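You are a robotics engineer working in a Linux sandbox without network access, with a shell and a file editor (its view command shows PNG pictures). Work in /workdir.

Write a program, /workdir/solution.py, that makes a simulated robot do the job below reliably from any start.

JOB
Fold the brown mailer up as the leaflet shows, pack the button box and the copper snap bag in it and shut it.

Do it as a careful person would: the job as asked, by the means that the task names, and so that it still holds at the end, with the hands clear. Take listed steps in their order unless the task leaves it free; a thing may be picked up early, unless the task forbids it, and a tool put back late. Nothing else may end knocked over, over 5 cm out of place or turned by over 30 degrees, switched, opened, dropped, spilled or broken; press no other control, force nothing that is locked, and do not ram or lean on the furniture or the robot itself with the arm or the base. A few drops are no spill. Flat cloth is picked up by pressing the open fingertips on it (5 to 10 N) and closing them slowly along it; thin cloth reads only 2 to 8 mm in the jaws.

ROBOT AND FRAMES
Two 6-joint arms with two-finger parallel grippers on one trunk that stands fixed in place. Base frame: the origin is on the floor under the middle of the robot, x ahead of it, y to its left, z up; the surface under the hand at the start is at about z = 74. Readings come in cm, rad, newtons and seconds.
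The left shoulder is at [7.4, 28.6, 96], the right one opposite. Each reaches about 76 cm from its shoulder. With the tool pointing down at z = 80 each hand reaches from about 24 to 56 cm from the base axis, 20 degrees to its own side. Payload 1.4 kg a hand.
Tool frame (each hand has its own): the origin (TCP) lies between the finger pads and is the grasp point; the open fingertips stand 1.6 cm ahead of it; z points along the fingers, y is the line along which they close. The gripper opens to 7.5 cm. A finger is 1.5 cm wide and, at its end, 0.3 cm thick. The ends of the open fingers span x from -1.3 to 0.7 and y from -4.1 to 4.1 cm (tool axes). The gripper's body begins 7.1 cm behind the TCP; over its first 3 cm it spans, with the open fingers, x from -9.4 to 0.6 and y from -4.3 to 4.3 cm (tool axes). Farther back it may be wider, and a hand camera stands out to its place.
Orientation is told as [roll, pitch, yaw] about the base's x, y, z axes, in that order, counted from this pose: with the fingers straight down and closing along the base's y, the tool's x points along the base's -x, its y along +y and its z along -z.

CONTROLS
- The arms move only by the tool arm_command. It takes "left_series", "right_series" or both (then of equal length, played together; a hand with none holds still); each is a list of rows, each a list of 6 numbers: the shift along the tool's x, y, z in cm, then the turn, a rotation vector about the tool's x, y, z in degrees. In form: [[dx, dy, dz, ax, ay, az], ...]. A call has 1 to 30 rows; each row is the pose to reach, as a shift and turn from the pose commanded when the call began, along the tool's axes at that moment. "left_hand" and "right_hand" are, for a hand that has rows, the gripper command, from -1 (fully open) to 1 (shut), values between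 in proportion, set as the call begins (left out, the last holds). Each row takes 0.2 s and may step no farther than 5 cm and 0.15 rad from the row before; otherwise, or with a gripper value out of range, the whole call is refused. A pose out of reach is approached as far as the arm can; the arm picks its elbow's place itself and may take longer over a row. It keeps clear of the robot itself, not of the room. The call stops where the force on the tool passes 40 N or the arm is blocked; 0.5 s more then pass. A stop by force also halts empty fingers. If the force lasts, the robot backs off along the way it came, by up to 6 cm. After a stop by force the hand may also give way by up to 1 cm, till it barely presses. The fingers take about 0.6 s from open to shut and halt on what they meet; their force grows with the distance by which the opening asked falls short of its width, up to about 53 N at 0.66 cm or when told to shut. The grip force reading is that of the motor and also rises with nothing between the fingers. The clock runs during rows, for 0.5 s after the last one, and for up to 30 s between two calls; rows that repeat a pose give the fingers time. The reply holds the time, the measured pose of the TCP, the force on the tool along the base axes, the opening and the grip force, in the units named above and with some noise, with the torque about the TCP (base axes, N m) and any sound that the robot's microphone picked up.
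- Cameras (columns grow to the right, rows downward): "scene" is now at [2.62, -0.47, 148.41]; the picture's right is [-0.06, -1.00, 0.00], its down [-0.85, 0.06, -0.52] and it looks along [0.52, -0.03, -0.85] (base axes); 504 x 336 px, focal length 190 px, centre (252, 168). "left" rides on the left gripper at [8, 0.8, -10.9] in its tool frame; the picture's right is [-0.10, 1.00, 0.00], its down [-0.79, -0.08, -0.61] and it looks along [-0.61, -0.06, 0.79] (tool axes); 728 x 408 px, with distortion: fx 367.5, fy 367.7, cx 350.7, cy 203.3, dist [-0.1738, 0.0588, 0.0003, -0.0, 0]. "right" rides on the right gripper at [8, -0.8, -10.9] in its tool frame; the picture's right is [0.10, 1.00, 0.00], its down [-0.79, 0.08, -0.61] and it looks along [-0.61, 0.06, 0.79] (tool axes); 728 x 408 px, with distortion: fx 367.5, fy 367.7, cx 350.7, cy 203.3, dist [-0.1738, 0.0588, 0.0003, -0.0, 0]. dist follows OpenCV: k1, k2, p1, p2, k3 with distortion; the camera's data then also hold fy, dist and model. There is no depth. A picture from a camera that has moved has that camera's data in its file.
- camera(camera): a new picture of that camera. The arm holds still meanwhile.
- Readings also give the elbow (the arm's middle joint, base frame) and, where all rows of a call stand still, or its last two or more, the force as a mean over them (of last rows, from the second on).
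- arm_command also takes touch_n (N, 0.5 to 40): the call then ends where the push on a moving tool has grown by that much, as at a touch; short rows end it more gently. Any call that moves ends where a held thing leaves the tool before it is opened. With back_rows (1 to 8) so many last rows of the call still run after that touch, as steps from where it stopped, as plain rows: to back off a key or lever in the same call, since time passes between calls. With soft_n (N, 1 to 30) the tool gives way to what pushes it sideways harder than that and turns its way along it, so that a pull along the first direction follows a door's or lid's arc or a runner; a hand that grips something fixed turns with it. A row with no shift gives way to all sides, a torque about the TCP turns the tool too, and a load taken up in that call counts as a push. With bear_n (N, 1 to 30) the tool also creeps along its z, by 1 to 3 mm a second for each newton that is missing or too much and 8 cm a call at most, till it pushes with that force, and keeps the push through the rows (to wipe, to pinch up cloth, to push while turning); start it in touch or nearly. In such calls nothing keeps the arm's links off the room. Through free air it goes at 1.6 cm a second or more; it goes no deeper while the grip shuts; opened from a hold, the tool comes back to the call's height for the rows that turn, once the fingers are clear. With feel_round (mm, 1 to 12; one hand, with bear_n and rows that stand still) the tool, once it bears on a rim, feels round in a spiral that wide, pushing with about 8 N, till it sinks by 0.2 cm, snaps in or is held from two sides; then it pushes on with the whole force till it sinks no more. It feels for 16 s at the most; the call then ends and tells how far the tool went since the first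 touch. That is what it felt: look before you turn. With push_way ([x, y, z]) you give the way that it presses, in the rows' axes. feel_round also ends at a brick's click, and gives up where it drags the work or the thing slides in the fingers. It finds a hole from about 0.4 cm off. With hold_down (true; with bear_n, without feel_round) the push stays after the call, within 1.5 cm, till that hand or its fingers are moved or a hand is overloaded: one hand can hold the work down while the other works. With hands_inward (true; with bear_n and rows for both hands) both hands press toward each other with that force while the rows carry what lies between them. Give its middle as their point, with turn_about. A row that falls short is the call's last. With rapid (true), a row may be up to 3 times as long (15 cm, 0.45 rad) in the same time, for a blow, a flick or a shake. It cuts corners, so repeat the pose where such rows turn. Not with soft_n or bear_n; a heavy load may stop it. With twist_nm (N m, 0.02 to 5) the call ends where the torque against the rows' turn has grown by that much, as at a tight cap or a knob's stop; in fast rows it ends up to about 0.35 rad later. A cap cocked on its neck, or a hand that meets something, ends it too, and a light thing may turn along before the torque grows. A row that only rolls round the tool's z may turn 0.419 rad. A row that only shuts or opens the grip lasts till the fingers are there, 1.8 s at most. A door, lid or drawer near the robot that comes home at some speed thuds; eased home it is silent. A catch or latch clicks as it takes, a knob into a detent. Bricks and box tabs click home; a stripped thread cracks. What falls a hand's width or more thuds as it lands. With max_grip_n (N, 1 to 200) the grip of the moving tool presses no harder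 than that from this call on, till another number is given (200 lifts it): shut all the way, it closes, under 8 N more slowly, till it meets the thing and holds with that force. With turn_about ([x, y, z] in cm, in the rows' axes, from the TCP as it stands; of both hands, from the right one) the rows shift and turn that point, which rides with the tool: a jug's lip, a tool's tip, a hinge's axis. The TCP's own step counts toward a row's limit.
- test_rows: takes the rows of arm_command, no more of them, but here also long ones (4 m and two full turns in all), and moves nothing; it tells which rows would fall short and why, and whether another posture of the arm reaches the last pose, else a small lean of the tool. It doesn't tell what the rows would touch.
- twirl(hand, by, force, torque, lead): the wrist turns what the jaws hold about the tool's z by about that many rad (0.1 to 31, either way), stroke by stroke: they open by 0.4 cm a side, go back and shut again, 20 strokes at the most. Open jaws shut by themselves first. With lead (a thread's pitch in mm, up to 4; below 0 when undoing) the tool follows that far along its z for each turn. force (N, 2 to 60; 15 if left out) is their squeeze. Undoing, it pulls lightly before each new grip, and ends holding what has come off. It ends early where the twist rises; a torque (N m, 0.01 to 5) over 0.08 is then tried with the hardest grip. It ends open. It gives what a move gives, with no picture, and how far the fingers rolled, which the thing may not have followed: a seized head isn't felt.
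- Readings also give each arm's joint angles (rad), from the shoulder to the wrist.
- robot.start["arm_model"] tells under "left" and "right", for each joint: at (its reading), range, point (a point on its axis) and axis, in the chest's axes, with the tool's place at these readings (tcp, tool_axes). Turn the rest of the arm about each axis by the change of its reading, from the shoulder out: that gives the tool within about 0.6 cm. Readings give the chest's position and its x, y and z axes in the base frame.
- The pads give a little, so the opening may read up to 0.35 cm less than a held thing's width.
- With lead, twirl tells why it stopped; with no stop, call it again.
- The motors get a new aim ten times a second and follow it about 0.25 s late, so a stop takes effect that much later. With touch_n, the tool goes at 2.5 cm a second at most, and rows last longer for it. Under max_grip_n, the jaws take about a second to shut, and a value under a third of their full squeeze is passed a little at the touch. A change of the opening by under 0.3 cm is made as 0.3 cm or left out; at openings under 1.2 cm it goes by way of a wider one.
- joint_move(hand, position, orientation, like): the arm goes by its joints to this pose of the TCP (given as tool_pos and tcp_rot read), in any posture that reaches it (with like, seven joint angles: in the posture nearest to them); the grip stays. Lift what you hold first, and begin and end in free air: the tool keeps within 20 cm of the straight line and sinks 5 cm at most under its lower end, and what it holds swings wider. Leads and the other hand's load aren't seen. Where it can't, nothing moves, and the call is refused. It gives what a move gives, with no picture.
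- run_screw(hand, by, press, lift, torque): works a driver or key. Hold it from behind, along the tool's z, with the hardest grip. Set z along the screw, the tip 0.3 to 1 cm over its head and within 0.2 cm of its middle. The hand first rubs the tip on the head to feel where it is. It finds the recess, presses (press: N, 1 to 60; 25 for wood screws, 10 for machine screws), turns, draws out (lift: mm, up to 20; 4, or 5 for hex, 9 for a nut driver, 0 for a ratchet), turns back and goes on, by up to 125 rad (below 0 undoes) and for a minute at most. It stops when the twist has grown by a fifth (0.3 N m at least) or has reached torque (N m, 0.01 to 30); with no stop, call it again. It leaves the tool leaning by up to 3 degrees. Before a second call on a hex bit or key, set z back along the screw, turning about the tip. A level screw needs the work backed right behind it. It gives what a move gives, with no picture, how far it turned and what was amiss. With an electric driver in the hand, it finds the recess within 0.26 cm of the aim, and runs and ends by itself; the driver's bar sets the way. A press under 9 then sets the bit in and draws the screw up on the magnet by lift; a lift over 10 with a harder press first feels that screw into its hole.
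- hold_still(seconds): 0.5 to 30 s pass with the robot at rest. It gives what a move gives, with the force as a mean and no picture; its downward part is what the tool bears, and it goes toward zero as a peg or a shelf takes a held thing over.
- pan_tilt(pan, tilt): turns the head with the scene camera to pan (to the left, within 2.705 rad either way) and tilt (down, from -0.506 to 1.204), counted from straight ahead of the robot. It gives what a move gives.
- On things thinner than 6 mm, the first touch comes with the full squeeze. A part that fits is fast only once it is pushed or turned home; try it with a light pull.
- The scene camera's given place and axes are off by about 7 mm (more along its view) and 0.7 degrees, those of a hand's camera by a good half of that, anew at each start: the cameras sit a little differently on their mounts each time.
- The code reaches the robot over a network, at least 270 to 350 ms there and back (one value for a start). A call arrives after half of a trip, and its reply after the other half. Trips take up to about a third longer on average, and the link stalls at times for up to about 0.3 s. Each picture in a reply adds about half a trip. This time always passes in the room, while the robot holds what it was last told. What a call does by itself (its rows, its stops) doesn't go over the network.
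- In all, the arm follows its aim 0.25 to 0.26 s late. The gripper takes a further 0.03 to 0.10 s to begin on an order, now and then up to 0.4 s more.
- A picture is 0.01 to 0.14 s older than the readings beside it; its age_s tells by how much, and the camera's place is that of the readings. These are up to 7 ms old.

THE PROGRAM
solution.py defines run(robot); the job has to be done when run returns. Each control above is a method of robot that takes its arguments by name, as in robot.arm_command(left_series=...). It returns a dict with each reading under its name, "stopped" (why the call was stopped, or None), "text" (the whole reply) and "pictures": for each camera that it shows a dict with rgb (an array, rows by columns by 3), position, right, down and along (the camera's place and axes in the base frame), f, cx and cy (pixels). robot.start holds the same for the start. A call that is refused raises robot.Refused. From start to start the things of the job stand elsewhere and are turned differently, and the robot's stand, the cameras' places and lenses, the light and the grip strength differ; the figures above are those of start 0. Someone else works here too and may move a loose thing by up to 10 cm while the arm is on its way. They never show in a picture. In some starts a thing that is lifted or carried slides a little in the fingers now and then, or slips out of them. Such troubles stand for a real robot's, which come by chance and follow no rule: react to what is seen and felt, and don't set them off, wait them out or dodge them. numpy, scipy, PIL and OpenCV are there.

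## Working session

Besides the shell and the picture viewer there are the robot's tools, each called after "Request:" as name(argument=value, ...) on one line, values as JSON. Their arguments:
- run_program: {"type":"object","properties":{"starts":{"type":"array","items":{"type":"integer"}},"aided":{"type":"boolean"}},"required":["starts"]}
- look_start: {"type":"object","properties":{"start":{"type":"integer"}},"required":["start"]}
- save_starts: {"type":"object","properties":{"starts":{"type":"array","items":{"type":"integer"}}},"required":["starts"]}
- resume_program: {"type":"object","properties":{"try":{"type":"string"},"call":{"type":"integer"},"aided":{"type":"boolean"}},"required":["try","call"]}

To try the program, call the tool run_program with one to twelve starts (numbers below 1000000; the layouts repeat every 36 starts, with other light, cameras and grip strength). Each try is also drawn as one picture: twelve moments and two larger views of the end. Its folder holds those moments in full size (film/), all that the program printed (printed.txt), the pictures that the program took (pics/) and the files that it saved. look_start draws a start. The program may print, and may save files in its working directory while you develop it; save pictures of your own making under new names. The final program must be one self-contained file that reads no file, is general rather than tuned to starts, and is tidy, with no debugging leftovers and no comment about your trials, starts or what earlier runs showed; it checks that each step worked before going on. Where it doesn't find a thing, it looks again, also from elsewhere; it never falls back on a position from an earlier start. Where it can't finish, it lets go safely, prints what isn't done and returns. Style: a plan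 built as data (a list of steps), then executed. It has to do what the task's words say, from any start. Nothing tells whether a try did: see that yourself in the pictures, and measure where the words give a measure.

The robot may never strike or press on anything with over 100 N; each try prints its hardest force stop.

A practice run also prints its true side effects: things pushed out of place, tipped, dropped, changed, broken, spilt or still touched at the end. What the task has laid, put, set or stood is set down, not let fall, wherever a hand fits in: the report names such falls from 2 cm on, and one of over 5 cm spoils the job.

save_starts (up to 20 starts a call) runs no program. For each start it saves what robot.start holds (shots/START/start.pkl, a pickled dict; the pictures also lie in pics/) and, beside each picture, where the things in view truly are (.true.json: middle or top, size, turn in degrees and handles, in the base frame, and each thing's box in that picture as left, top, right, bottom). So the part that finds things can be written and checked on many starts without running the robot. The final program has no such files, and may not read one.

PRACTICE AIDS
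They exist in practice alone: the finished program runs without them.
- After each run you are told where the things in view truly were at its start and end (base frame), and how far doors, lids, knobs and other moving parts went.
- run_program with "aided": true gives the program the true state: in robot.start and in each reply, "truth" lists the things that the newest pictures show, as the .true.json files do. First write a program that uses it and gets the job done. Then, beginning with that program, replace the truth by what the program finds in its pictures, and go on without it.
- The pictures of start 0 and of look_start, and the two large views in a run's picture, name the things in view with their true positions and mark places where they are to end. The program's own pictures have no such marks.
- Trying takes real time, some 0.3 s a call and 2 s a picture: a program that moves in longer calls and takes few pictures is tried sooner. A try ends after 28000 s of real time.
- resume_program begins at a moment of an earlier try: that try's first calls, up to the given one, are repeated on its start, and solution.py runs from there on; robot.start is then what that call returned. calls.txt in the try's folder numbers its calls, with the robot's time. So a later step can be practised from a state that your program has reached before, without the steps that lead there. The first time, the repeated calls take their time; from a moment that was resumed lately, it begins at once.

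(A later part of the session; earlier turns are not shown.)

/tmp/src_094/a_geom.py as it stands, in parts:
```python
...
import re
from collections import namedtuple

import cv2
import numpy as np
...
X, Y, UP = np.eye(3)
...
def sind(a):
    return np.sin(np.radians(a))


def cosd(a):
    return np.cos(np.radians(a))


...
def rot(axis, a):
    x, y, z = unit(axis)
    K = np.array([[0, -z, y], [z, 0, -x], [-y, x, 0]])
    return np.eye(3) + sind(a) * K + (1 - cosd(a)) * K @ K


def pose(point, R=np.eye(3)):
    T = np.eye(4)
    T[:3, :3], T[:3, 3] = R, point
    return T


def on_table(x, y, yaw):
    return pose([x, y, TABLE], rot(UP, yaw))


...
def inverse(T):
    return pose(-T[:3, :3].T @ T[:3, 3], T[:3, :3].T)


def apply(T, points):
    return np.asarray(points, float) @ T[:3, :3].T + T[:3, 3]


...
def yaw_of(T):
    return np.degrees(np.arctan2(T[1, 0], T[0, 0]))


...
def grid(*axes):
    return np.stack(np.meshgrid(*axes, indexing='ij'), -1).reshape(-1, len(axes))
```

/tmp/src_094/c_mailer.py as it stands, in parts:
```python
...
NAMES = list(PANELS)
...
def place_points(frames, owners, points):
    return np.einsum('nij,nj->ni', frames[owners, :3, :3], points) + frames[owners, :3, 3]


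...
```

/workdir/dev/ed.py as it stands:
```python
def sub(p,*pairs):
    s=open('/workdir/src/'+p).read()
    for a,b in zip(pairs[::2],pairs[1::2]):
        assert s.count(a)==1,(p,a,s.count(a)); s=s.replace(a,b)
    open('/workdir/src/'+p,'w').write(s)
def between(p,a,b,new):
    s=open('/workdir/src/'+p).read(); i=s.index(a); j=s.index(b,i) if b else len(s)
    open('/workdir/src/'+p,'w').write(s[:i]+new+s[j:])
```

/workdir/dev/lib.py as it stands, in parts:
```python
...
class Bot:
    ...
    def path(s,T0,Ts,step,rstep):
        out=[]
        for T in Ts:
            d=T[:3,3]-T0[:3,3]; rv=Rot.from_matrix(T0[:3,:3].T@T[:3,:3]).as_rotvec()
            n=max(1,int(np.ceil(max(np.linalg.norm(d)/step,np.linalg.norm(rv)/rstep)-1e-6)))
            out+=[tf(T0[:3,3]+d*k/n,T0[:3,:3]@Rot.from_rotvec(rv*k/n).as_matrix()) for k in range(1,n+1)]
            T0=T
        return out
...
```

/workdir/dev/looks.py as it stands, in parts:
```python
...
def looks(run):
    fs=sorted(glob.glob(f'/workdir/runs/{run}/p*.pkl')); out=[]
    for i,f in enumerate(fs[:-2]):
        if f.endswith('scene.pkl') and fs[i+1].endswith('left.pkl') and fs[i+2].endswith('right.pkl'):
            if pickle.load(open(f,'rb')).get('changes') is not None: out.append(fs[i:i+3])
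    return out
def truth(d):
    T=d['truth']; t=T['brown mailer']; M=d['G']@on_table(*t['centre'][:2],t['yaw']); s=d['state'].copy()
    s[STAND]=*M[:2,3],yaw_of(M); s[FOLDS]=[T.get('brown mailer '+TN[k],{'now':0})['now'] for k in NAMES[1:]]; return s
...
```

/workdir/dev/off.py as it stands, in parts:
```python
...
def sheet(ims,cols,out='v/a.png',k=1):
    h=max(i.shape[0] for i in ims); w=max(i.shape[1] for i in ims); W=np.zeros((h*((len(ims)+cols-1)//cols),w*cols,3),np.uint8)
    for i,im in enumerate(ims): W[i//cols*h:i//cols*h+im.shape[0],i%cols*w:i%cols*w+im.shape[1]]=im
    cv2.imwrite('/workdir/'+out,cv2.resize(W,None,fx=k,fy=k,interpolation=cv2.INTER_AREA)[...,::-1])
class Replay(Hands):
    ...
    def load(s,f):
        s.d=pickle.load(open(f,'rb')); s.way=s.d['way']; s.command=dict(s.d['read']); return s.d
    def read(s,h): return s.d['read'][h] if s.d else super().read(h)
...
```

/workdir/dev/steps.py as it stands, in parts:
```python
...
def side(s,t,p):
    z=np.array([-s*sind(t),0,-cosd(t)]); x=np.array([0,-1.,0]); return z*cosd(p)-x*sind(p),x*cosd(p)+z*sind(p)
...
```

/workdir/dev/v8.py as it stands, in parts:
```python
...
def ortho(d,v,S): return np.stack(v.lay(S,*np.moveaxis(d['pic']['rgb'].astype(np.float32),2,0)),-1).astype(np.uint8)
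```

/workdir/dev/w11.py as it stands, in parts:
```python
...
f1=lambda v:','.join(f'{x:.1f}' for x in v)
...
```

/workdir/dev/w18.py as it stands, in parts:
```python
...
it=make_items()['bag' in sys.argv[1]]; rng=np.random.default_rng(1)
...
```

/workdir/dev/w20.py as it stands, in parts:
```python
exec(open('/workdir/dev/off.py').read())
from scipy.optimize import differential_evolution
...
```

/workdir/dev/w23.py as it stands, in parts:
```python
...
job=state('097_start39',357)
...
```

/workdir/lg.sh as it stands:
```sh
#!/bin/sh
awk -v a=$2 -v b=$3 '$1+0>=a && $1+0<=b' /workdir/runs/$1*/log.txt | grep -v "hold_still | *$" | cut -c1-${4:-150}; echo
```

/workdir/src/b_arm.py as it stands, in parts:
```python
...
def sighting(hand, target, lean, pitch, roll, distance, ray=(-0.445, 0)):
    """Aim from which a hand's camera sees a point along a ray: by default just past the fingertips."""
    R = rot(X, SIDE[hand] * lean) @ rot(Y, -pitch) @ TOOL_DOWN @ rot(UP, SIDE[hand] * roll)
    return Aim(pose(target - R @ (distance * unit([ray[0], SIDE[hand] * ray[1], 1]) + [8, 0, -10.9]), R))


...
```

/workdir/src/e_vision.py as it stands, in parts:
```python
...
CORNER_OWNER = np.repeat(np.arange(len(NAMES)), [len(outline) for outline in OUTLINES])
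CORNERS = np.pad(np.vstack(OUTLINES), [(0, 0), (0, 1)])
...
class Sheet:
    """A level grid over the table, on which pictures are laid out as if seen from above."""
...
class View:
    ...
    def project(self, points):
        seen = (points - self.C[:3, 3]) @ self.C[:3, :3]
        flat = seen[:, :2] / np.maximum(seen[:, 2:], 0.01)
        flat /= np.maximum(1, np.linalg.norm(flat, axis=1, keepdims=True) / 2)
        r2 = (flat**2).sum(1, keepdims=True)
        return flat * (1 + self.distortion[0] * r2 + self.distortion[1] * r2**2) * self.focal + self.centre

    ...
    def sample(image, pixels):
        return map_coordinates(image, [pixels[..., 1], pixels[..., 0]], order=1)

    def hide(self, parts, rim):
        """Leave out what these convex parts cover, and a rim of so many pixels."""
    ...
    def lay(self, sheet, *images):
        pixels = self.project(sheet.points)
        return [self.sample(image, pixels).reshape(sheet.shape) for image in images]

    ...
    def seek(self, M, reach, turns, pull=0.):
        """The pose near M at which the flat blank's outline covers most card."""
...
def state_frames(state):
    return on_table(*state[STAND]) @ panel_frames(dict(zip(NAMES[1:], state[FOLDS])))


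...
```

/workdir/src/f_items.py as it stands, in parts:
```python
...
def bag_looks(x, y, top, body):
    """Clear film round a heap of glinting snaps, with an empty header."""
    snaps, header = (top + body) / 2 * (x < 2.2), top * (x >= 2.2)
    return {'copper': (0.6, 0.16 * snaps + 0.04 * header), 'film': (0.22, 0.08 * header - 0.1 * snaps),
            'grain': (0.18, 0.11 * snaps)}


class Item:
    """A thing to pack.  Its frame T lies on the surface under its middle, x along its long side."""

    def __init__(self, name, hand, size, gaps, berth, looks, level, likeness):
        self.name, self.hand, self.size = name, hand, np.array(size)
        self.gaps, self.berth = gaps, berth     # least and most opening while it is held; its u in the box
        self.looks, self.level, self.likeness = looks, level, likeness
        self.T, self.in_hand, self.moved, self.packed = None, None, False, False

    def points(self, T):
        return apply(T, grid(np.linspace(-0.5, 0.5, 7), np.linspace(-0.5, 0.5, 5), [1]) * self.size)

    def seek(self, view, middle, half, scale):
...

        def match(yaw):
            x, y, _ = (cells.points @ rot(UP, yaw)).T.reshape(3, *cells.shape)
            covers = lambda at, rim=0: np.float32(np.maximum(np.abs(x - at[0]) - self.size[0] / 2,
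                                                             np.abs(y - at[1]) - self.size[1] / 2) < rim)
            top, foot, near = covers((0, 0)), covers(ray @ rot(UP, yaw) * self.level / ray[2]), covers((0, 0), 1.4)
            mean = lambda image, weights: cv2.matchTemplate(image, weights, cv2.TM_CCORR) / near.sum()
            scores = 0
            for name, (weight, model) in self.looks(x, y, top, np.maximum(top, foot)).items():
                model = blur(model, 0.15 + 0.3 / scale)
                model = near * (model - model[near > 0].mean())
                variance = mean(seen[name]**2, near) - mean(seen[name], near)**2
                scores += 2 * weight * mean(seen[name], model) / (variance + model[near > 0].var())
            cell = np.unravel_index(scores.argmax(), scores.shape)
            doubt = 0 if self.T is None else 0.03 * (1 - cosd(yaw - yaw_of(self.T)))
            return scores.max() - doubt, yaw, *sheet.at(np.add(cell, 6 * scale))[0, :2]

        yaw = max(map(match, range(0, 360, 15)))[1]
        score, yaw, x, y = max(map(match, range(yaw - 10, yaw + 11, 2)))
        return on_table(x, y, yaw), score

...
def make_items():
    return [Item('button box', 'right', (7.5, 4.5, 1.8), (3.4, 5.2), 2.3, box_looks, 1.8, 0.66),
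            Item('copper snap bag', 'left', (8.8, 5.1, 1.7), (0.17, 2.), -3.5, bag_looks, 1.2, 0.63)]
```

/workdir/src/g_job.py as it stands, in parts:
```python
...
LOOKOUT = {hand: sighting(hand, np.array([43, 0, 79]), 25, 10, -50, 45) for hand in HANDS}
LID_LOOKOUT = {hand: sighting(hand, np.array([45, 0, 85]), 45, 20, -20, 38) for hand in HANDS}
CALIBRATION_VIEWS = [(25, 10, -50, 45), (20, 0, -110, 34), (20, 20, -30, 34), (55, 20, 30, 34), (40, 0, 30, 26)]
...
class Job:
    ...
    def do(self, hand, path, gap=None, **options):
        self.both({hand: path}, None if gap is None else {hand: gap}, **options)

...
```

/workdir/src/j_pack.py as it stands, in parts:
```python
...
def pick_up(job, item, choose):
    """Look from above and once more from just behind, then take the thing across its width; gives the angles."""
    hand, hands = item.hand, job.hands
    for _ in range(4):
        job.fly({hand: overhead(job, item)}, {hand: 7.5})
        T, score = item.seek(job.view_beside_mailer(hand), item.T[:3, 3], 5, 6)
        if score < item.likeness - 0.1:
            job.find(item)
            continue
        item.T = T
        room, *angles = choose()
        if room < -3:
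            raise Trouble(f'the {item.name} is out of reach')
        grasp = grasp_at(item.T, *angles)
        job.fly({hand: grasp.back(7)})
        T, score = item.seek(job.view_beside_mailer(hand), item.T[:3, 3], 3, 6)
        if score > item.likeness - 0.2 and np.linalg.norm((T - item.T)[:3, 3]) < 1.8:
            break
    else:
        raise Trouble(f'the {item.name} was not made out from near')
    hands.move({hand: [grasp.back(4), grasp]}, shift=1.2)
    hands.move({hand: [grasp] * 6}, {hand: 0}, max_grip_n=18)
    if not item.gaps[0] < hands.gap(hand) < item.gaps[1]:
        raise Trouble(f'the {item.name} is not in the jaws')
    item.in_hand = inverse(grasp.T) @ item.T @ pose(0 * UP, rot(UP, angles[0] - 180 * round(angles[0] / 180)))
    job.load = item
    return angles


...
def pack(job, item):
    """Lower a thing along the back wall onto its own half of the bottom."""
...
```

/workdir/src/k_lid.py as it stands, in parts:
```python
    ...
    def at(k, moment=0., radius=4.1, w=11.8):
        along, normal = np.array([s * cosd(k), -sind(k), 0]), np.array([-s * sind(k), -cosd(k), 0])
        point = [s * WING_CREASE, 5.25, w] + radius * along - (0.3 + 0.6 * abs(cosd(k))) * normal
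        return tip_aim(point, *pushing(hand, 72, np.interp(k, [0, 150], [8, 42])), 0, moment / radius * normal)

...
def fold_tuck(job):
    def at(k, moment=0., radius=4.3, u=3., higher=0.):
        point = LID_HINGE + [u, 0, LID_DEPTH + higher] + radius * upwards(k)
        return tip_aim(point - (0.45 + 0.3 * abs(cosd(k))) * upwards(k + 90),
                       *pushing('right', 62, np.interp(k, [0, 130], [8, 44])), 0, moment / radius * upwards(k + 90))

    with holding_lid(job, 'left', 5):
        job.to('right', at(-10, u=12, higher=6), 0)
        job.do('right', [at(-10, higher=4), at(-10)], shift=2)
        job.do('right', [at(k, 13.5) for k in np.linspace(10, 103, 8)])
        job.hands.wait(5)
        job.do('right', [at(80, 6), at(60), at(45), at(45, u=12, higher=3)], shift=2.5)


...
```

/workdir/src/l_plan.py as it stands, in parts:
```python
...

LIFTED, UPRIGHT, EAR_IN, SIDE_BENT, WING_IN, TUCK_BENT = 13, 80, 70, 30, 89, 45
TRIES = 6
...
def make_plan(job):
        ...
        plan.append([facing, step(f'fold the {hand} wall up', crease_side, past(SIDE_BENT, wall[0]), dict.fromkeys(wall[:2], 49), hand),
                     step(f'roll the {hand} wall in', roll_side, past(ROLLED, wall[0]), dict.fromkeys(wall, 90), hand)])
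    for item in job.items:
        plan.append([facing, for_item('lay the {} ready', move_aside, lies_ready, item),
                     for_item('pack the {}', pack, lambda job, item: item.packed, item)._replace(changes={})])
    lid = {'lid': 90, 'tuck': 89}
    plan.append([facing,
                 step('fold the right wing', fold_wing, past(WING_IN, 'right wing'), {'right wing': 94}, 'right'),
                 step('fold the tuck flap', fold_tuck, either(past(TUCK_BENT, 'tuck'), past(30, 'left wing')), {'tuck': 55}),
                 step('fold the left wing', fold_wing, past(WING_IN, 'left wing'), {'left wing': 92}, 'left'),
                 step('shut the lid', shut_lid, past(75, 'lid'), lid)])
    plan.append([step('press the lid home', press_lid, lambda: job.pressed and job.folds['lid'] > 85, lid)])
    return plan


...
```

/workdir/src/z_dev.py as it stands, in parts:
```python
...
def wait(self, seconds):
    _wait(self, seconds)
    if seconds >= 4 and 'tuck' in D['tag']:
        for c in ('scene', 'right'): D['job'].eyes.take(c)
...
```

```bash
cd /workdir; python3 - <<'E'
exec(open('/workdir/dev/off.py').read())
ims=[]
for r in ('36','48','52','70'):
    fs=[f for f in sorted(glob.glob(f'runs/098_start{r}/p*.pkl'))]
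    k=0
    for f in fs:
        d=pickle.load(open(f,'rb'))
        if d['tag']=='fold the tuck flap' and d['changes'] is None and k<4 and r in('36','48'):
            k+=1; im=d['pic']['rgb']
            im=cv2.resize(im[60:180,180:340],None,fx=3,fy=3,interpolation=cv2.INTER_CUBIC) if d['cam']=='scene' else im[::-1,::-1][:360,124:604].copy()
            cv2.putText(im,r+' '+os.path.basename(f)[:-4]+f" {d['truth']['brown mailer tuck flap']['now']:.0f}",(5,20),0,.7,(0,255,0),2); ims.append(im)
sheet(ims,4,k=.8)
E
./lg.sh 098_start36 338 377 170
```

```text
338 792 l22 -15.8,5.2,13.3 e-0.1,-0.0,-0.1 g3.6 F8 |  
339 794 l6 -6.2,5.0,10.0 e0.1,-0.2,-0.0 g3.6 F6 |  
340 795 l3 -6.2,5.1,9.9 e0.1,-0.1,-0.1 g0.2 F2 | li=-1 M=40.6,0.7,-92.0 box=40.1,-2.0,75.2,-2.0 bag=40.6,4.4,75.4,-81.0 
341 796 l1 -6.2,5.1,9.9 e0.1,-0.1,-0.1 g0.2 F8 |  
342 800 r10 12.1,6.6,26.1 e0.1,-0.1,-0.2 g0.0 F9 |  
343 802 r7 3.0,6.5,20.2 e0.0,-0.2,-0.0 g0.0 F4 | fr=90 box=40.1,-2.0,75.2,-3.0 
344 804 r9 3.2,2.2,17.3 e0.2,1.3,1.5 g0.0 F8 | li=0 tu=80 M=40.3,0.9,-94.0 box=39.7,-1.8,75.2,-4.0 bag=40.4,4.6,75.4,-81.0 
348 814 r8 12.1,2.6,22.6 e0.1,-0.0,-0.1 g0.0 F4 | tu=46 M=40.4,0.8,-94.0 box=39.8,-1.9,75.2,-4.0 
349 815 l2 -6.2,5.0,10.0 e0.1,-0.1,-0.0 g0.2 F4 | li=-1 M=40.5,0.8,-93.0 box=39.9,-1.9,75.2,-3.0 bag=40.5,4.6,75.4,-81.0 
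350 817 l2 -6.2,5.2,10.1 e0.1,0.1,0.1 g3.0 F1 | box=40.0,-2.0,75.2,-3.0 bag=40.5,4.5,75.4,-81.0 
351 819 l4 -14.8,5.1,12.9 e-0.0,-0.1,-0.2 g3.0 F7 |  
352 825 l25 -13.5,-10.9,22.5 e0.1,-0.1,0.2 g3.0 F4 r25 16.1,-9.5,22.4 e0.0,0.0,0.1 g0.0 F3 |  
353 827 l2 -13.5,-10.9,22.5 e0.1,-0.1,0.2 g0.0 F3 r2 16.1,-9.5,22.4 e0.0,0.0,0.1 g0.0 F2 |  
358 838 l23 -15.8,5.1,13.3 e-0.1,-0.1,-0.1 g3.6 F6 |  
359 840 l6 -6.2,5.1,9.9 e0.1,-0.1,-0.1 g3.6 F2 |  
360 842 l3 -6.2,5.1,9.9 e0.1,-0.1,-0.1 g0.2 F3 | li=0 Lin=89 M=40.3,0.8,-93.0 box=39.8,-1.9,75.2,-3.0 bag=40.3,4.6,75.4,-81.0 
361 843 l1 -6.2,5.2,9.9 e0.1,-0.0,-0.1 g0.2 F8 | li=-1 
362 846 r9 12.1,6.6,26.0 e0.1,-0.1,-0.3 g0.0 F6 |  
363 849 r7 3.0,6.5,20.2 e-0.0,-0.1,-0.1 g0.0 F5 | box=39.8,-1.9,75.2,-4.0 
364 851 r9 3.2,1.2,15.8 e0.2,0.3,0.1 g0.0 F7 | li=0 tu=104 
365 857 hold_still | tu=106 
368 861 r8 12.1,2.7,22.7 e0.1,0.1,-0.0 g0.0 F2 | tu=62 
369 862 l2 -6.2,5.1,9.8 e0.1,-0.0,-0.2 g0.2 F4 | li=-1 
370 864 l2 -6.2,5.3,10.1 e0.1,0.1,0.1 g3.0 F2 |  
371 866 l4 -14.8,5.0,12.9 e-0.0,-0.2,-0.1 g3.0 F6 |  
372 872 l25 -13.4,-10.8,22.5 e0.1,-0.1,0.2 g3.0 F3 r25 16.2,-9.0,22.3 e0.0,-0.0,0.0 g0.0 F3 |  
373 873 l2 -13.3,-10.9,22.4 e0.1,-0.1,0.1 g0.0 F2 r2 16.2,-9.0,22.3 e-0.0,-0.1,0.0 g0.0 F3 |  
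```

View /workdir/v/a.png

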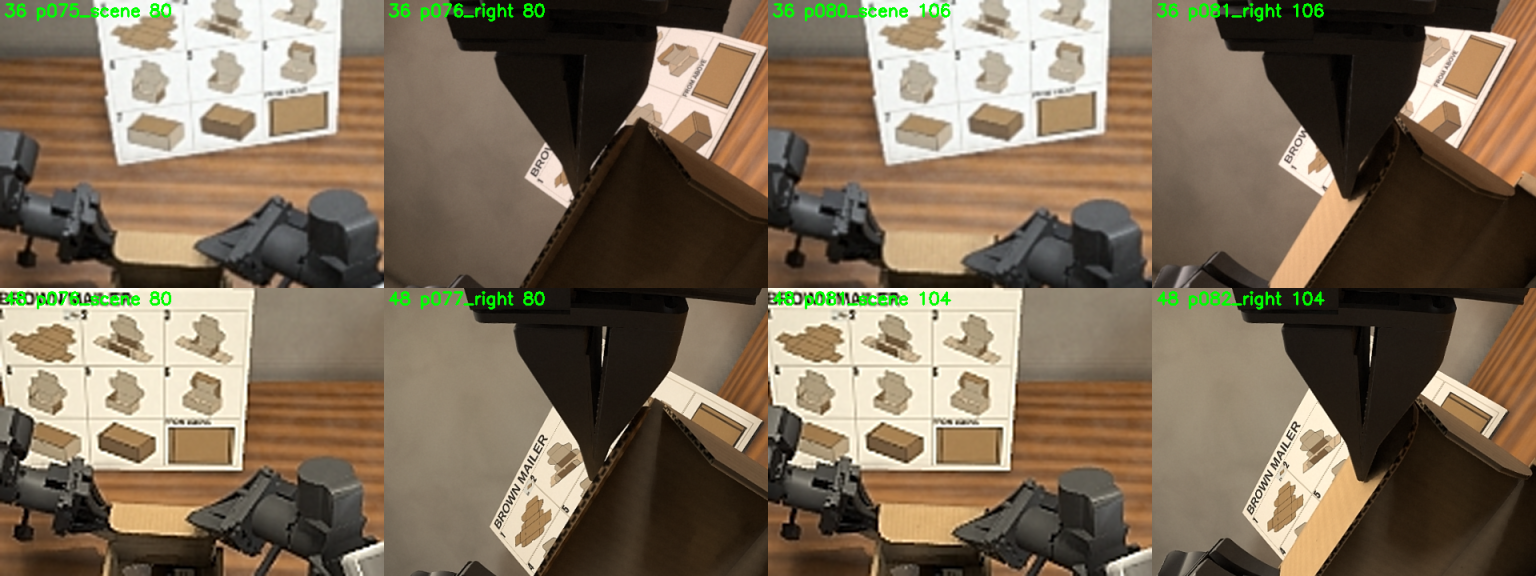

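```bash
cd /workdir; python3 - <<'E'
exec(open('dev/ed.py').read())
sub('k_lid.py','''        job.do('right', [at(k, 13.5) for k in np.linspace(10, 103, 8)])
        job.hands.wait(5)
        job.do('right', [at(80, 6), at(60), at(45), at(45, u=12, higher=3)], shift=2.5)
''','''        for start in (10, 45):      # the first push only softens the crease
            job.do('right', [at(k, 13.5) for k in np.linspace(start, 103, 8)])
            job.hands.wait(5)
            job.do('right', [at(80, 6), at(60), at(35)], shift=2.5)
        job.do('right', [at(35, u=12, higher=3)], shift=2.5)
''')
sub('l_plan.py','13, 80, 70, 30, 89, 45','13, 80, 70, 30, 89, 50')
sub('g_job.py','sighting(hand, np.array([45, 0, 85]), 45, 20, -20, 38)','sighting(hand, np.array([46, 0, 84]), 20, 20, 10, 35, (-0.55, 0.65))')
E
cat dev/w18.py; cat > dev/w29.py <<'E'
exec(open('/workdir/dev/w11.py').read().split("if __name__")[0])
ims=[]
for a in sys.argv[1:]:
    d,E,v=load(glob.glob(f'/workdir/runs/{a}*')[0]); it=make_items()[1]; t=d['truth'][it.name]; T=d['G']@on_table(*t['centre'][:2],0); scale=6 if v.camera!='scene' else 3
    S=Sheet(T[:3,3],9,scale,it.level); blur = lambda image, cm: gaussian_filter(np.float32(image), cm * scale)
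    light, hue, blue, free = (blur(image, 0.15) for image in v.lay(S, v.light, v.hue, v.blue, v.free))
    grain=blur((light - blur(light, 0.5))**2, 0.3)**0.5; g=lambda im,k:np.uint8(np.dstack([np.clip(128+(im-np.median(im))*k,0,255)]*3))
    row=[ortho(d,v,S),g(blue-2*hue,400),g(hue,600),g(blue,300),g(grain,600),g(light,150)]; ims+=[cv2.resize(i,(220,220),interpolation=cv2.INTER_CUBIC) for i in row]
sheet(ims,6)
E
python3 dev/w29.py 098_start58/p001 098_start58/p015 098_start58/p016
```

```text
exec(open('/workdir/dev/w17.py').read().split("if __name__")[0])
it=make_items()['bag' in sys.argv[1]]; rng=np.random.default_rng(1)
for cams,near in ((('left','right'),1),(('left','right'),0),(('scene',),0)):
    R=[]; F=[]
    for name,v,pic,T in views(sys.argv[1],cams):
        dist=np.linalg.norm(v.C[:3,3]-T[:3,3])
        if near and (dist>36 or name[0]=='S') or not near and cams[0]=='left' and dist<=36 and name[0]!='S': continue
        P,sc=it.seek(v,T[:3,3]+np.r_[rng.uniform(-2,2,2),0],5,6) if near else it.seek(v,[48,0],[30,62],2)
        o=inverse(T)@P; a=yaw_of(o); a=wrap(2*a)/2 if 'box' in sys.argv[1] else a; e=np.array([o[0,3],o[1,3],a]); R.append([*e,sc])
        if (abs(e)>([.6,.6,8] if near else [2.5,2.5,25] if cams[0]=="scene" else [9,9,25])).any() or sc<it.likeness: print('  ',name,f'{dist:.0f}',e,f'{sc:.2f}')
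        if not near or len(sys.argv)>2:
            px=v.project(apply(T,grid([-5,5],[-3.5,3.5],[0,2]))); cv2.fillConvexPoly(v.free,cv2.convexHull(px.astype(np.int32)),0)
            P,sc=it.seek(v,T[:3,3],5,6) if near else it.seek(v,[48,0],[30,62],2); F.append(sc)
    R=np.array(R); print(cams,len(R),'bias',np.median(R,0),'90%',np.percentile(abs(R[:,:3]),90,0),'score',np.percentile(R[:,3],[0,10,50]),'false',np.percentile(F or [0],[50,90,100]))
```

View /workdir/v/a.png

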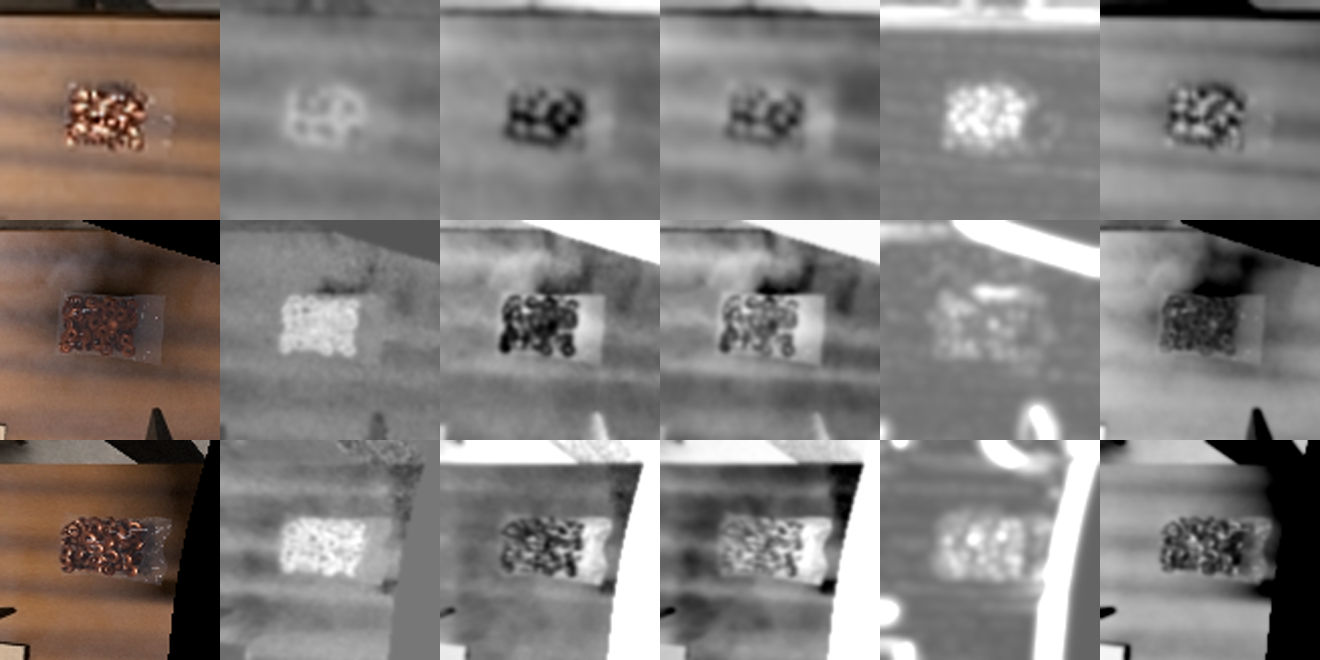

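```bash
cd /workdir; cat dev/w17.py | head -30; ls -la /tmp/views.pkl
```

```text
exec(open('/workdir/dev/off.py').read())
def views(item,cams):
    for name,n,pic,cam,C,free,T in pickle.load(open('/tmp/views.pkl','rb')):
        if item in n and cam in cams:
            v=View(cam,pic); v.C=C; v.free=np.unpackbits(free)[:v.hue.size].reshape(v.hue.shape).astype(np.float32); yield name,v,pic,T
if __name__=='__main__':
  rows=[]; cams=sys.argv[1].split(','); sc=int(sys.argv[2])
  for name,v,pic,T in list(views('bag',cams))[eval(sys.argv[3])]:
    S=Sheet([0,0],(8,6),sc,1.2); S.points=apply(T,S.points-[0,0,TABLE]); blur=lambda i,cm:gaussian_filter(i,cm*sc)
    rgb=np.stack(v.lay(S,*np.moveaxis(pic['rgb'].astype(np.float32),2,0)),-1); light,hue,blue=v.lay(S,v.light,v.hue,v.blue)
    red=blur(light-hue*0,.08); gx,gy=np.gradient(red,1/sc); a,b,c=(blur(i,.3) for i in (gx*gx,gy*gy,gx*gy)); lam=np.sqrt(np.maximum((a+b)/2-np.hypot((a-b)/2,c),0))
    g=lambda i,k,o=0:np.dstack([np.clip(o+i*k,0,255)]*3); m=lambda i:blur(i,.15)-np.median(i)
    im=np.vstack([rgb*1.3,g(lam,500),g(m(hue),600,128),g(m(blue-hue),600,128),g(m(blue-2*hue),500,128)]).clip(0,255).astype(np.uint8); rows.append(cv2.resize(im,None,fx=7/sc,fy=7/sc))
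  sheet(rows,18)
-rw-r--r-- 1 agent agent 141981100 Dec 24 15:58 /tmp/views.pkl
```

```bash
cd /workdir; cat > dev/w30.py <<'E'
exec(open('/workdir/dev/w11.py').read().split("if __name__")[0])
# near views of the bag from all hook runs: flip evidence
it=make_items()[1]; R=[]
for f in sorted(glob.glob('/workdir/runs/0[89]*/p*_left.pkl')):
    if '/097' in f: continue
    d=pickle.load(open(f,'rb'))
    if 'copper' not in d['tag'] or d.get('changes') is not None or it.name not in d['truth'] or '58' in f and int(f[-12:-9])>18: continue
    try: d,E,v=load(f)
    except Exception as e: continue
    t=d['truth'][it.name]; c=apply(d['G'],t['centre']); it.T=None
    if np.linalg.norm(c-v.C[:3,3])>36: continue
    T,s=it.seek(v,c,5,6); F=T@pose([-2.2,0,0],rot(UP,180))
    def hd(T):
        S=Sheet([0,0],1,1); S.points=apply(T,grid(np.linspace(2.7,4,5),np.linspace(-2,2,9),[.8])); S.shape=(45,)
        h,fr=v.lay(S,v.hue,v.free); return np.median(h[fr>.9]) if (fr>.9).sum()>10 else np.nan
    o=inverse(T)@on_table(*c[:2],0)
    print(f[14:-9],f'{np.linalg.norm(c-v.C[:3,3]):.0f} score {s:.2f} off',f1(o[:2,3]),f'header {hd(T)-hd(F):.3f}')
E
python3 dev/w30.py
```

```text
086_start0/p012 25 score 0.77 off -0.1,-0.1 header 0.080
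086_start0/p013 22 score 0.75 off -0.1,-0.1 header 0.142
086_start12/p012 24 score 0.73 off -0.2,0.0 header 0.120
086_start12/p013 20 score 0.70 off -0.5,0.0 header 0.169
086_start12/p014 24 score 0.74 off -0.2,0.0 header 0.118
086_start12/p015 20 score 0.70 off -0.5,0.0 header 0.169
086_start3/p014 24 score 0.75 off -0.2,0.1 header 0.169
086_start3/p015 21 score 0.71 off -0.2,0.1 header 0.188
088_start7/p069 24 score 0.82 off -0.4,0.1 header 0.144
088_start7/p070 21 score 0.81 off -0.9,0.1 header 0.163
089_start0/p012 25 score 0.77 off -0.1,-0.1 header 0.083
089_start0/p013 22 score 0.75 off -0.1,-0.1 header 0.145
089_start12/p012 24 score 0.74 off -0.2,0.0 header 0.121
089_start12/p013 21 score 0.70 off -0.5,0.0 header 0.171
089_start12/p014 24 score 0.73 off -0.2,0.0 header 0.121
089_start12/p015 21 score 0.70 off -0.5,-0.1 header 0.171
089_start12/p016 24 score 0.74 off -0.3,0.0 header 0.110
089_start12/p017 21 score 0.70 off -0.5,0.0 header 0.168
089_start22/p012 23 score 0.74 off 0.0,0.0 header 0.137
089_start22/p013 20 score 0.74 off -0.1,-0.2 header 0.130
089_start22/p059 24 score 0.60 off 0.0,0.3 header 0.129
089_start22/p060 20 score 0.51 off 0.0,0.2 header 0.193
089_start3/p014 24 score 0.76 off -0.2,0.1 header 0.164
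089_start3/p015 21 score 0.69 off -0.2,0.1 header 0.198
089_start9/p014 24 score 0.76 off 0.1,0.1 header 0.163
089_start9/p015 21 score 0.75 off 0.0,0.0 header 0.189
089_start9/p059 20 score 0.60 off 0.4,0.0 header 0.159
094_start36/p012 25 score 0.75 off -0.2,-0.1 header 0.092
094_start36/p013 22 score 0.72 off -0.2,-0.1 header 0.124
094_start36/p062 25 score 0.54 off 0.0,0.0 header 0.088
094_start36/p063 22 score 0.58 off -0.3,0.0 header 0.113
094_start39/p014 24 score 0.72 off 0.1,0.2 header 0.170
094_start39/p016 24 score 0.73 off 0.1,0.2 header 0.195
094_start39/p017 20 score 0.67 off -0.0,0.2 header 0.209
094_start39/p066 24 score 0.50 off 0.2,-0.4 header 0.159
094_start39/p068 24 score 0.51 off 0.3,-0.3 header 0.165
094_start39/p069 20 score 0.55 off 0.0,0.0 header 0.204
094_start41/p014 25 score 0.76 off -0.2,-0.1 header 0.166
094_start41/p015 22 score 0.80 off 0.3,0.1 header 0.021
094_start41/p061 25 score 0.51 off -0.3,-0.0 header 0.107
094_start41/p063 25 score 0.50 off -0.3,-0.2 header 0.102
094_start41/p065 25 score 0.50 off -0.3,0.2 header 0.101
094_start41/p067 25 score 0.51 off -0.3,-0.2 header 0.100
094_start41/p068 21 score 0.52 off -0.2,-0.2 header 0.113
094_start48/p012 24 score 0.73 off -0.2,0.2 header 0.144
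094_start48/p013 21 score 0.70 off -0.3,-0.1 header 0.205
094_start48/p067 24 score 0.56 off 0.4,-0.3 header 0.146
094_start48/p068 21 score 0.58 off 0.3,-0.3 header 0.185
094_start52/p014 24 score 0.71 off 0.2,-0.0 header 0.124
094_start52/p015 28 score 0.58 off -2.9,0.9 header -0.013
094_start52/p016 25 score 0.79 off -2.2,0.1 header 0.032
094_start52/p017 25 score 0.56 off 0.3,-0.2 header 0.098
094_start52/p022 24 score 0.51 off 0.2,0.1 header 0.126
094_start52/p027 24 score 0.57 off 0.2,-0.3 header 0.228
094_start52/p032 24 score 0.51 off 0.2,-0.0 header 0.129
094_start52/p037 24 score 0.59 off 0.2,-0.3 header 0.227
094_start52/p042 24 score 0.52 off 0.2,-0.0 header 0.117
094_start52/p047 24 score 0.52 off 0.2,-0.0 header 0.126
094_start52/p052 24 score 0.53 off 0.2,-0.0 header 0.127
094_start52/p057 24 score 0.52 off 0.2,0.1 header 0.127
094_start52/p062 24 score 0.52 off 0.2,-0.0 header 0.127
094_start52/p067 24 score 0.52 off 0.2,-0.0 header 0.126
094_start52/p072 24 score 0.52 off 0.2,-0.0 header 0.133
094_start52/p077 24 score 0.59 off 0.2,-0.3 header 0.236
094_start52/p082 24 score 0.51 off 0.2,-0.0 header 0.129
094_start52/p087 24 score 0.52 off 0.2,-0.0 header 0.131
094_start52/p092 24 score 0.60 off 0.2,-0.2 header 0.254
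094_start52/p097 24 score 0.53 off 0.2,-0.0 header 0.129
094_start52/p102 24 score 0.52 off 0.2,-0.0 header 0.121
094_start52/p107 24 score 0.52 off 0.2,-0.0 header 0.133
094_start52/p112 24 score 0.52 off 0.2,-0.0 header 0.124
094_start60/p015 25 score 0.77 off -0.1,-0.3 header 0.054
094_start60/p016 22 score 0.77 off -0.0,-0.2 header 0.118
094_start60/p065 24 score 0.65 off -0.4,-0.1 header 0.078
094_start60/p066 21 score 0.62 off -0.0,-0.2 header 0.111
098_start36/p015 32 score 0.80 off -0.5,-0.1 header 0.040
098_start36/p016 21 score 0.71 off -0.2,-0.1 header 0.131
098_start36/p067 26 score 0.53 off -0.2,-0.0 header 0.058
098_start36/p068 21 score 0.53 off -0.2,0.2 header 0.103
098_start39/p017 30 score 0.81 off 0.1,0.2 header 0.177
098_start39/p018 20 score 0.66 off 0.0,0.0 header 0.200
098_start39/p063 31 score 0.56 off 0.4,0.1 header 0.130
098_start39/p064 20 score 0.56 off 0.2,-0.0 header 0.183
098_start48/p015 31 score 0.80 off -0.2,0.0 header 0.131
098_start48/p016 21 score 0.70 off -0.3,-0.1 header 0.210
098_start48/p017 35 score 0.76 off -2.5,-0.2 header nan
098_start48/p018 22 score 0.66 off -0.0,-0.2 header 0.230
098_start48/p019 33 score 0.81 off -0.2,0.2 header 0.132
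098_start48/p020 21 score 0.54 off 0.2,0.3 header 0.115
098_start48/p068 31 score 0.56 off -0.4,-0.1 header 0.057
098_start48/p069 21 score 0.55 off -0.2,0.0 header 0.060
098_start52/p016 31 score 0.77 off -0.2,0.2 header 0.061
098_start52/p017 21 score 0.78 off 0.2,0.3 header 0.012
098_start52/p018 34 score 0.83 off -2.2,-0.1 header -0.016
098_start52/p019 20 score 0.70 off 0.6,0.4 header 0.065
098_start52/p081 30 score 0.67 off -0.3,-0.1 header 0.051
098_start52/p082 21 score 0.54 off -0.2,0.6 header 0.139
098_start58/p015 30 score 0.76 off -0.2,-0.3 header 0.073
098_start58/p016 19 score 0.72 off -0.5,-0.2 header 0.142
098_start58/p017 31 score 0.78 off 0.0,-0.3 header 0.085
098_start58/p018 19 score 0.73 off -0.5,-0.2 header 0.141
098_start70/p061 31 score 0.82 off 0.0,0.0 header 0.040
098_start70/p062 21 score 0.67 off 0.1,-0.1 header 0.147
098_start70/p063 31 score 0.62 off 0.0,0.2 header 0.112
098_start70/p064 21 score 0.53 off -2.4,-0.2 header -0.030
```

```bash
cd /workdir; python3 dev/w29.py 094_start41/p061 098_start36/p067 098_start39/p063 098_start70/p063 094_start52/p042
```

```text
(no output)
```

View /workdir/v/a.png

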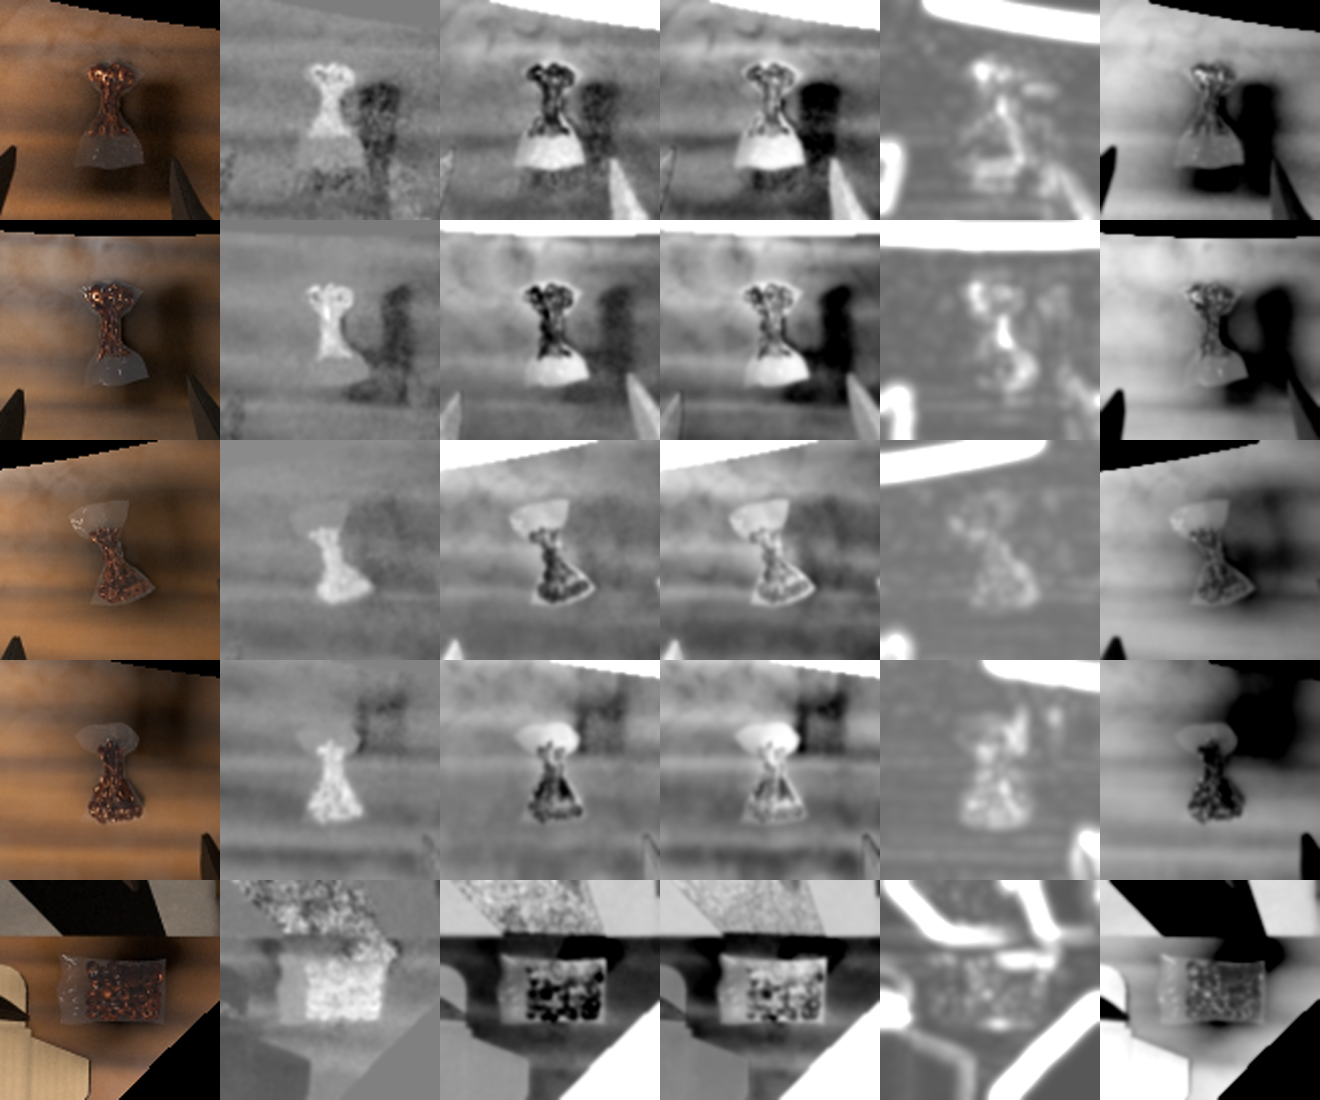

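```bash
cd /workdir; python3 - <<'E'
exec(open('dev/ed.py').read())
between('f_items.py','class Item:','    def points','''def pinched_bag_looks(x, y, top, body):
    """The bag keeps a waist where the jaws have held it."""
    waist = np.abs(y) < 0.9 + 0.4 * np.abs(x + 0.3)
    return bag_looks(x, y, top * waist, body * waist)


@dataclass(eq=False)
class Item:
    """A thing to pack.  Its frame T lies on the surface under its middle, x along its long side."""
    name: str
    hand: str
    size: tuple
    core: float         # x of the middle of its solid part
    gaps: tuple         # the least and the most opening while it is held
    berth: float        # its u in the box
    looks: tuple        # models of it in a picture; all but the first count only once it has been gripped
    level: float        # the height of what shows of it
    likeness: float     # the least score at which it counts as found
    T = in_hand = None
    gripped = moved = packed = False

''')
sub('f_items.py','        def match(yaw):','        def match(yaw, form):','self.looks(x, y, top','self.looks[form](x, y, top',
'''            doubt = 0 if self.T is None else 0.03 * (1 - cosd(yaw - yaw_of(self.T)))
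            return scores.max() - doubt, yaw, *sheet''','''            doubt = 0 if self.T is None else 0.04 * sind(yaw - yaw_of(self.T))**2
            return scores.max() - doubt, yaw, form, *sheet''',
'''        yaw = max(map(match, range(0, 360, 15)))[1]
        score, yaw, x, y = max(map(match, range(yaw - 10, yaw + 11, 2)))
''','''        forms = range(len(self.looks) if self.gripped else 1)
        _, yaw, form, _, _ = max(match(yaw, form) for yaw in range(0, 360, 15) for form in forms)
        score, yaw, _, x, y = max(match(yaw + turn, form) for turn in range(-10, 11, 2))
''',
"(7.5, 4.5, 1.8), (3.4, 5.2), 2.3, box_looks, 1.8, 0.66)","(7.5, 4.5, 1.8), 0, (3.4, 5.2), 2.3, (box_looks,), 1.8, 0.66)",
"(8.8, 5.1, 1.7), (0.17, 2.), -3.5, bag_looks, 1.2, 0.63)","(8.8, 5.1, 1.7), -1.1, (0.17, 2.), -3.5, (bag_looks, pinched_bag_looks),\n                 1.2, 0.63)")
sub('a_geom.py','from collections import namedtuple\n','from collections import namedtuple\nfrom dataclasses import dataclass\n')
sub('j_pack.py','np.linalg.norm((T - item.T)[:3, 3]) < 1.8','np.linalg.norm(apply(T, item.core * X) - apply(item.T, item.core * X)) < 1.5',
'''    if not item.gaps[0] <''','''    item.gripped = True
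    if not item.gaps[0] <''')
E
sed -i 's/it=make_items()\[1\]; R=\[\]/it=make_items()[1]; it.gripped=True/; s/0\[89\]\*/09[48]*/' dev/w30.py; python3 dev/w30.py | grep -v "094_start52/p[01][0-9][27]"
```

```text
094_start36/p012 25 score 0.75 off -0.2,-0.1 header 0.092
094_start36/p013 22 score 0.72 off -0.2,-0.1 header 0.124
094_start36/p062 25 score 0.69 off 0.0,0.0 header 0.094
094_start36/p063 22 score 0.67 off -0.2,-0.1 header 0.120
094_start39/p014 24 score 0.72 off 0.1,0.2 header 0.170
094_start39/p016 24 score 0.73 off 0.1,0.2 header 0.195
094_start39/p017 20 score 0.67 off -0.0,0.2 header 0.209
094_start39/p066 24 score 0.66 off 0.2,-0.1 header 0.162
094_start39/p068 24 score 0.66 off 0.3,-0.1 header 0.172
094_start39/p069 20 score 0.68 off -0.1,-0.2 header 0.203
094_start41/p014 25 score 0.76 off -0.2,-0.1 header 0.166
094_start41/p015 22 score 0.80 off 0.3,0.1 header 0.021
094_start41/p061 25 score 0.65 off -0.2,-0.0 header 0.120
094_start41/p063 25 score 0.65 off -0.2,-0.0 header 0.124
094_start41/p065 25 score 0.66 off -0.2,-0.0 header 0.116
094_start41/p067 25 score 0.66 off -0.2,-0.0 header 0.124
094_start41/p068 21 score 0.61 off 0.0,0.0 header 0.116
094_start48/p012 24 score 0.73 off -0.2,0.2 header 0.144
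094_start48/p013 21 score 0.70 off -0.3,-0.1 header 0.205
094_start48/p067 24 score 0.69 off 0.2,-0.1 header 0.139
094_start48/p068 21 score 0.67 off 0.2,-0.0 header 0.187
094_start52/p014 24 score 0.71 off 0.2,-0.0 header 0.124
094_start52/p015 28 score 0.70 off -2.9,0.9 header -0.022
094_start52/p016 25 score 0.79 off -2.2,0.1 header 0.032
094_start60/p015 25 score 0.77 off -0.1,-0.3 header 0.054
094_start60/p016 22 score 0.77 off -0.0,-0.2 header 0.118
094_start60/p065 24 score 0.70 off -0.2,-0.3 header 0.086
094_start60/p066 21 score 0.66 off 0.1,-0.2 header 0.111
098_start36/p015 32 score 0.80 off -0.5,-0.1 header 0.040
098_start36/p016 21 score 0.71 off -0.2,-0.1 header 0.131
098_start36/p067 26 score 0.68 off -0.2,-0.2 header 0.080
098_start36/p068 21 score 0.62 off -0.3,-0.1 header 0.112
098_start39/p017 30 score 0.81 off 0.1,0.2 header 0.177
098_start39/p018 20 score 0.66 off 0.0,0.0 header 0.200
098_start39/p063 31 score 0.73 off 0.2,-0.1 header 0.128
098_start39/p064 20 score 0.67 off -0.0,-0.2 header 0.154
098_start48/p015 31 score 0.80 off -0.2,0.0 header 0.131
098_start48/p016 21 score 0.70 off -0.3,-0.1 header 0.210
098_start48/p017 35 score 0.76 off -2.5,-0.2 header nan
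098_start48/p018 22 score 0.66 off -0.0,-0.2 header 0.230
098_start48/p019 33 score 0.81 off -0.2,0.2 header 0.132
098_start48/p020 21 score 0.54 off 0.2,0.3 header 0.115
098_start48/p068 31 score 0.71 off -0.4,-0.0 header 0.053
098_start48/p069 21 score 0.65 off -0.3,0.1 header 0.058
098_start52/p016 31 score 0.77 off -0.2,0.2 header 0.061
098_start52/p017 21 score 0.78 off 0.2,0.3 header 0.012
098_start52/p018 34 score 0.83 off -2.2,-0.1 header -0.016
098_start52/p019 20 score 0.70 off 0.6,0.4 header 0.065
098_start52/p081 30 score 0.81 off -0.5,-0.1 header 0.049
098_start52/p082 21 score 0.63 off -0.5,0.1 header 0.142
098_start58/p015 30 score 0.76 off -0.2,-0.3 header 0.073
098_start58/p016 19 score 0.72 off -0.5,-0.2 header 0.142
098_start58/p017 31 score 0.78 off 0.0,-0.3 header 0.085
098_start58/p018 19 score 0.73 off -0.5,-0.2 header 0.141
098_start70/p061 31 score 0.82 off 0.0,0.0 header 0.040
098_start70/p062 21 score 0.67 off 0.1,-0.1 header 0.147
098_start70/p063 31 score 0.76 off -0.2,0.2 header 0.100
098_start70/p064 21 score 0.58 off 0.0,0.0 header -0.018
```

```bash
cd /workdir; cat > dev/w31.py <<'E'
exec(open('/workdir/dev/w11.py').read().split("if __name__")[0])
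it=make_items()[1]; it.gripped=True
for run in '094_start36,094_start39,094_start41,094_start48,094_start60,098_start36,098_start39,098_start48,098_start52,098_start70'.split(','):
    L=looks(run); out=[]
    for fs in (L[2],L[12]) if '70' not in run else (L[-11],):
        d,E,v=load(fs[0]); E.state=truth(d); corners=place_points(state_frames(E.state),CORNER_OWNER,CORNERS); v.hide([corners[CORNER_OWNER==i] for i in range(len(NAMES))],3)
        c=apply(d['G'],d['truth'][it.name]['centre']); it.T=None; fr=v.sample(v.free,v.project(c[None]))[0]
        T,s=it.seek(v,[48,0],[30,62],2); s2=it.seek(v,c,2,2)[1]
        cv2.fillConvexPoly(v.free,cv2.convexHull(v.project(c+grid([-6,6],[-6,6],[0,2])).astype(np.int32)),0); F,f=it.seek(v,[48,0],[30,62],2)
        out.append(f'free {fr:.0f} at {f1(c[:2])} there {s2:.2f} false {f:.2f} {f1(F[:2,3])}')
    print(run,*out,sep=' | ')
E
python3 dev/w31.py
```

```text
094_start36 | free 0 at 53.6,33.8 there 0.00 false 0.55 60.0,-57.0 | free 0 at 53.6,33.8 there 0.00 false 0.55 59.5,-57.0
094_start39 | free 1 at 39.3,39.9 there 0.82 false 0.57 44.0,-47.0 | free 1 at 39.3,39.9 there 0.83 false 0.55 44.5,-46.5
094_start41 | free 1 at 54.2,26.1 there 0.69 false 0.53 52.0,-60.5 | free 1 at 54.2,26.1 there 0.69 false 0.52 51.5,-60.0
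094_start48 | free 1 at 38.9,40.1 there 0.85 false 0.53 48.5,-44.0 | free 1 at 38.9,40.1 there 0.85 false 0.52 48.5,-44.0
094_start60 | free 1 at 59.7,25.8 there 0.77 false 0.56 58.0,-60.0 | free 1 at 59.6,25.6 there 0.80 false 0.56 58.0,-60.0
098_start36 | free 0 at 53.3,33.9 there 0.00 false 0.54 59.5,-57.0 | free 0 at 53.3,33.9 there 0.00 false 0.53 59.0,-56.5
098_start39 | free 1 at 39.5,40.0 there 0.84 false 0.55 44.0,-46.5 | free 1 at 39.5,40.0 there 0.85 false 0.55 44.0,-47.0
098_start48 | free 1 at 36.7,37.8 there 0.83 false 0.52 48.5,-44.0 | free 1 at 36.7,37.8 there 0.83 false 0.52 48.5,-44.5
098_start52 | free 1 at 36.7,37.2 there 0.83 false 0.43 52.0,-61.5 | free 1 at 36.7,37.2 there 0.82 false 0.48 48.5,-62.0
098_start70 | free 1 at 64.5,25.1 there 0.75 false 0.54 59.5,-59.0
```

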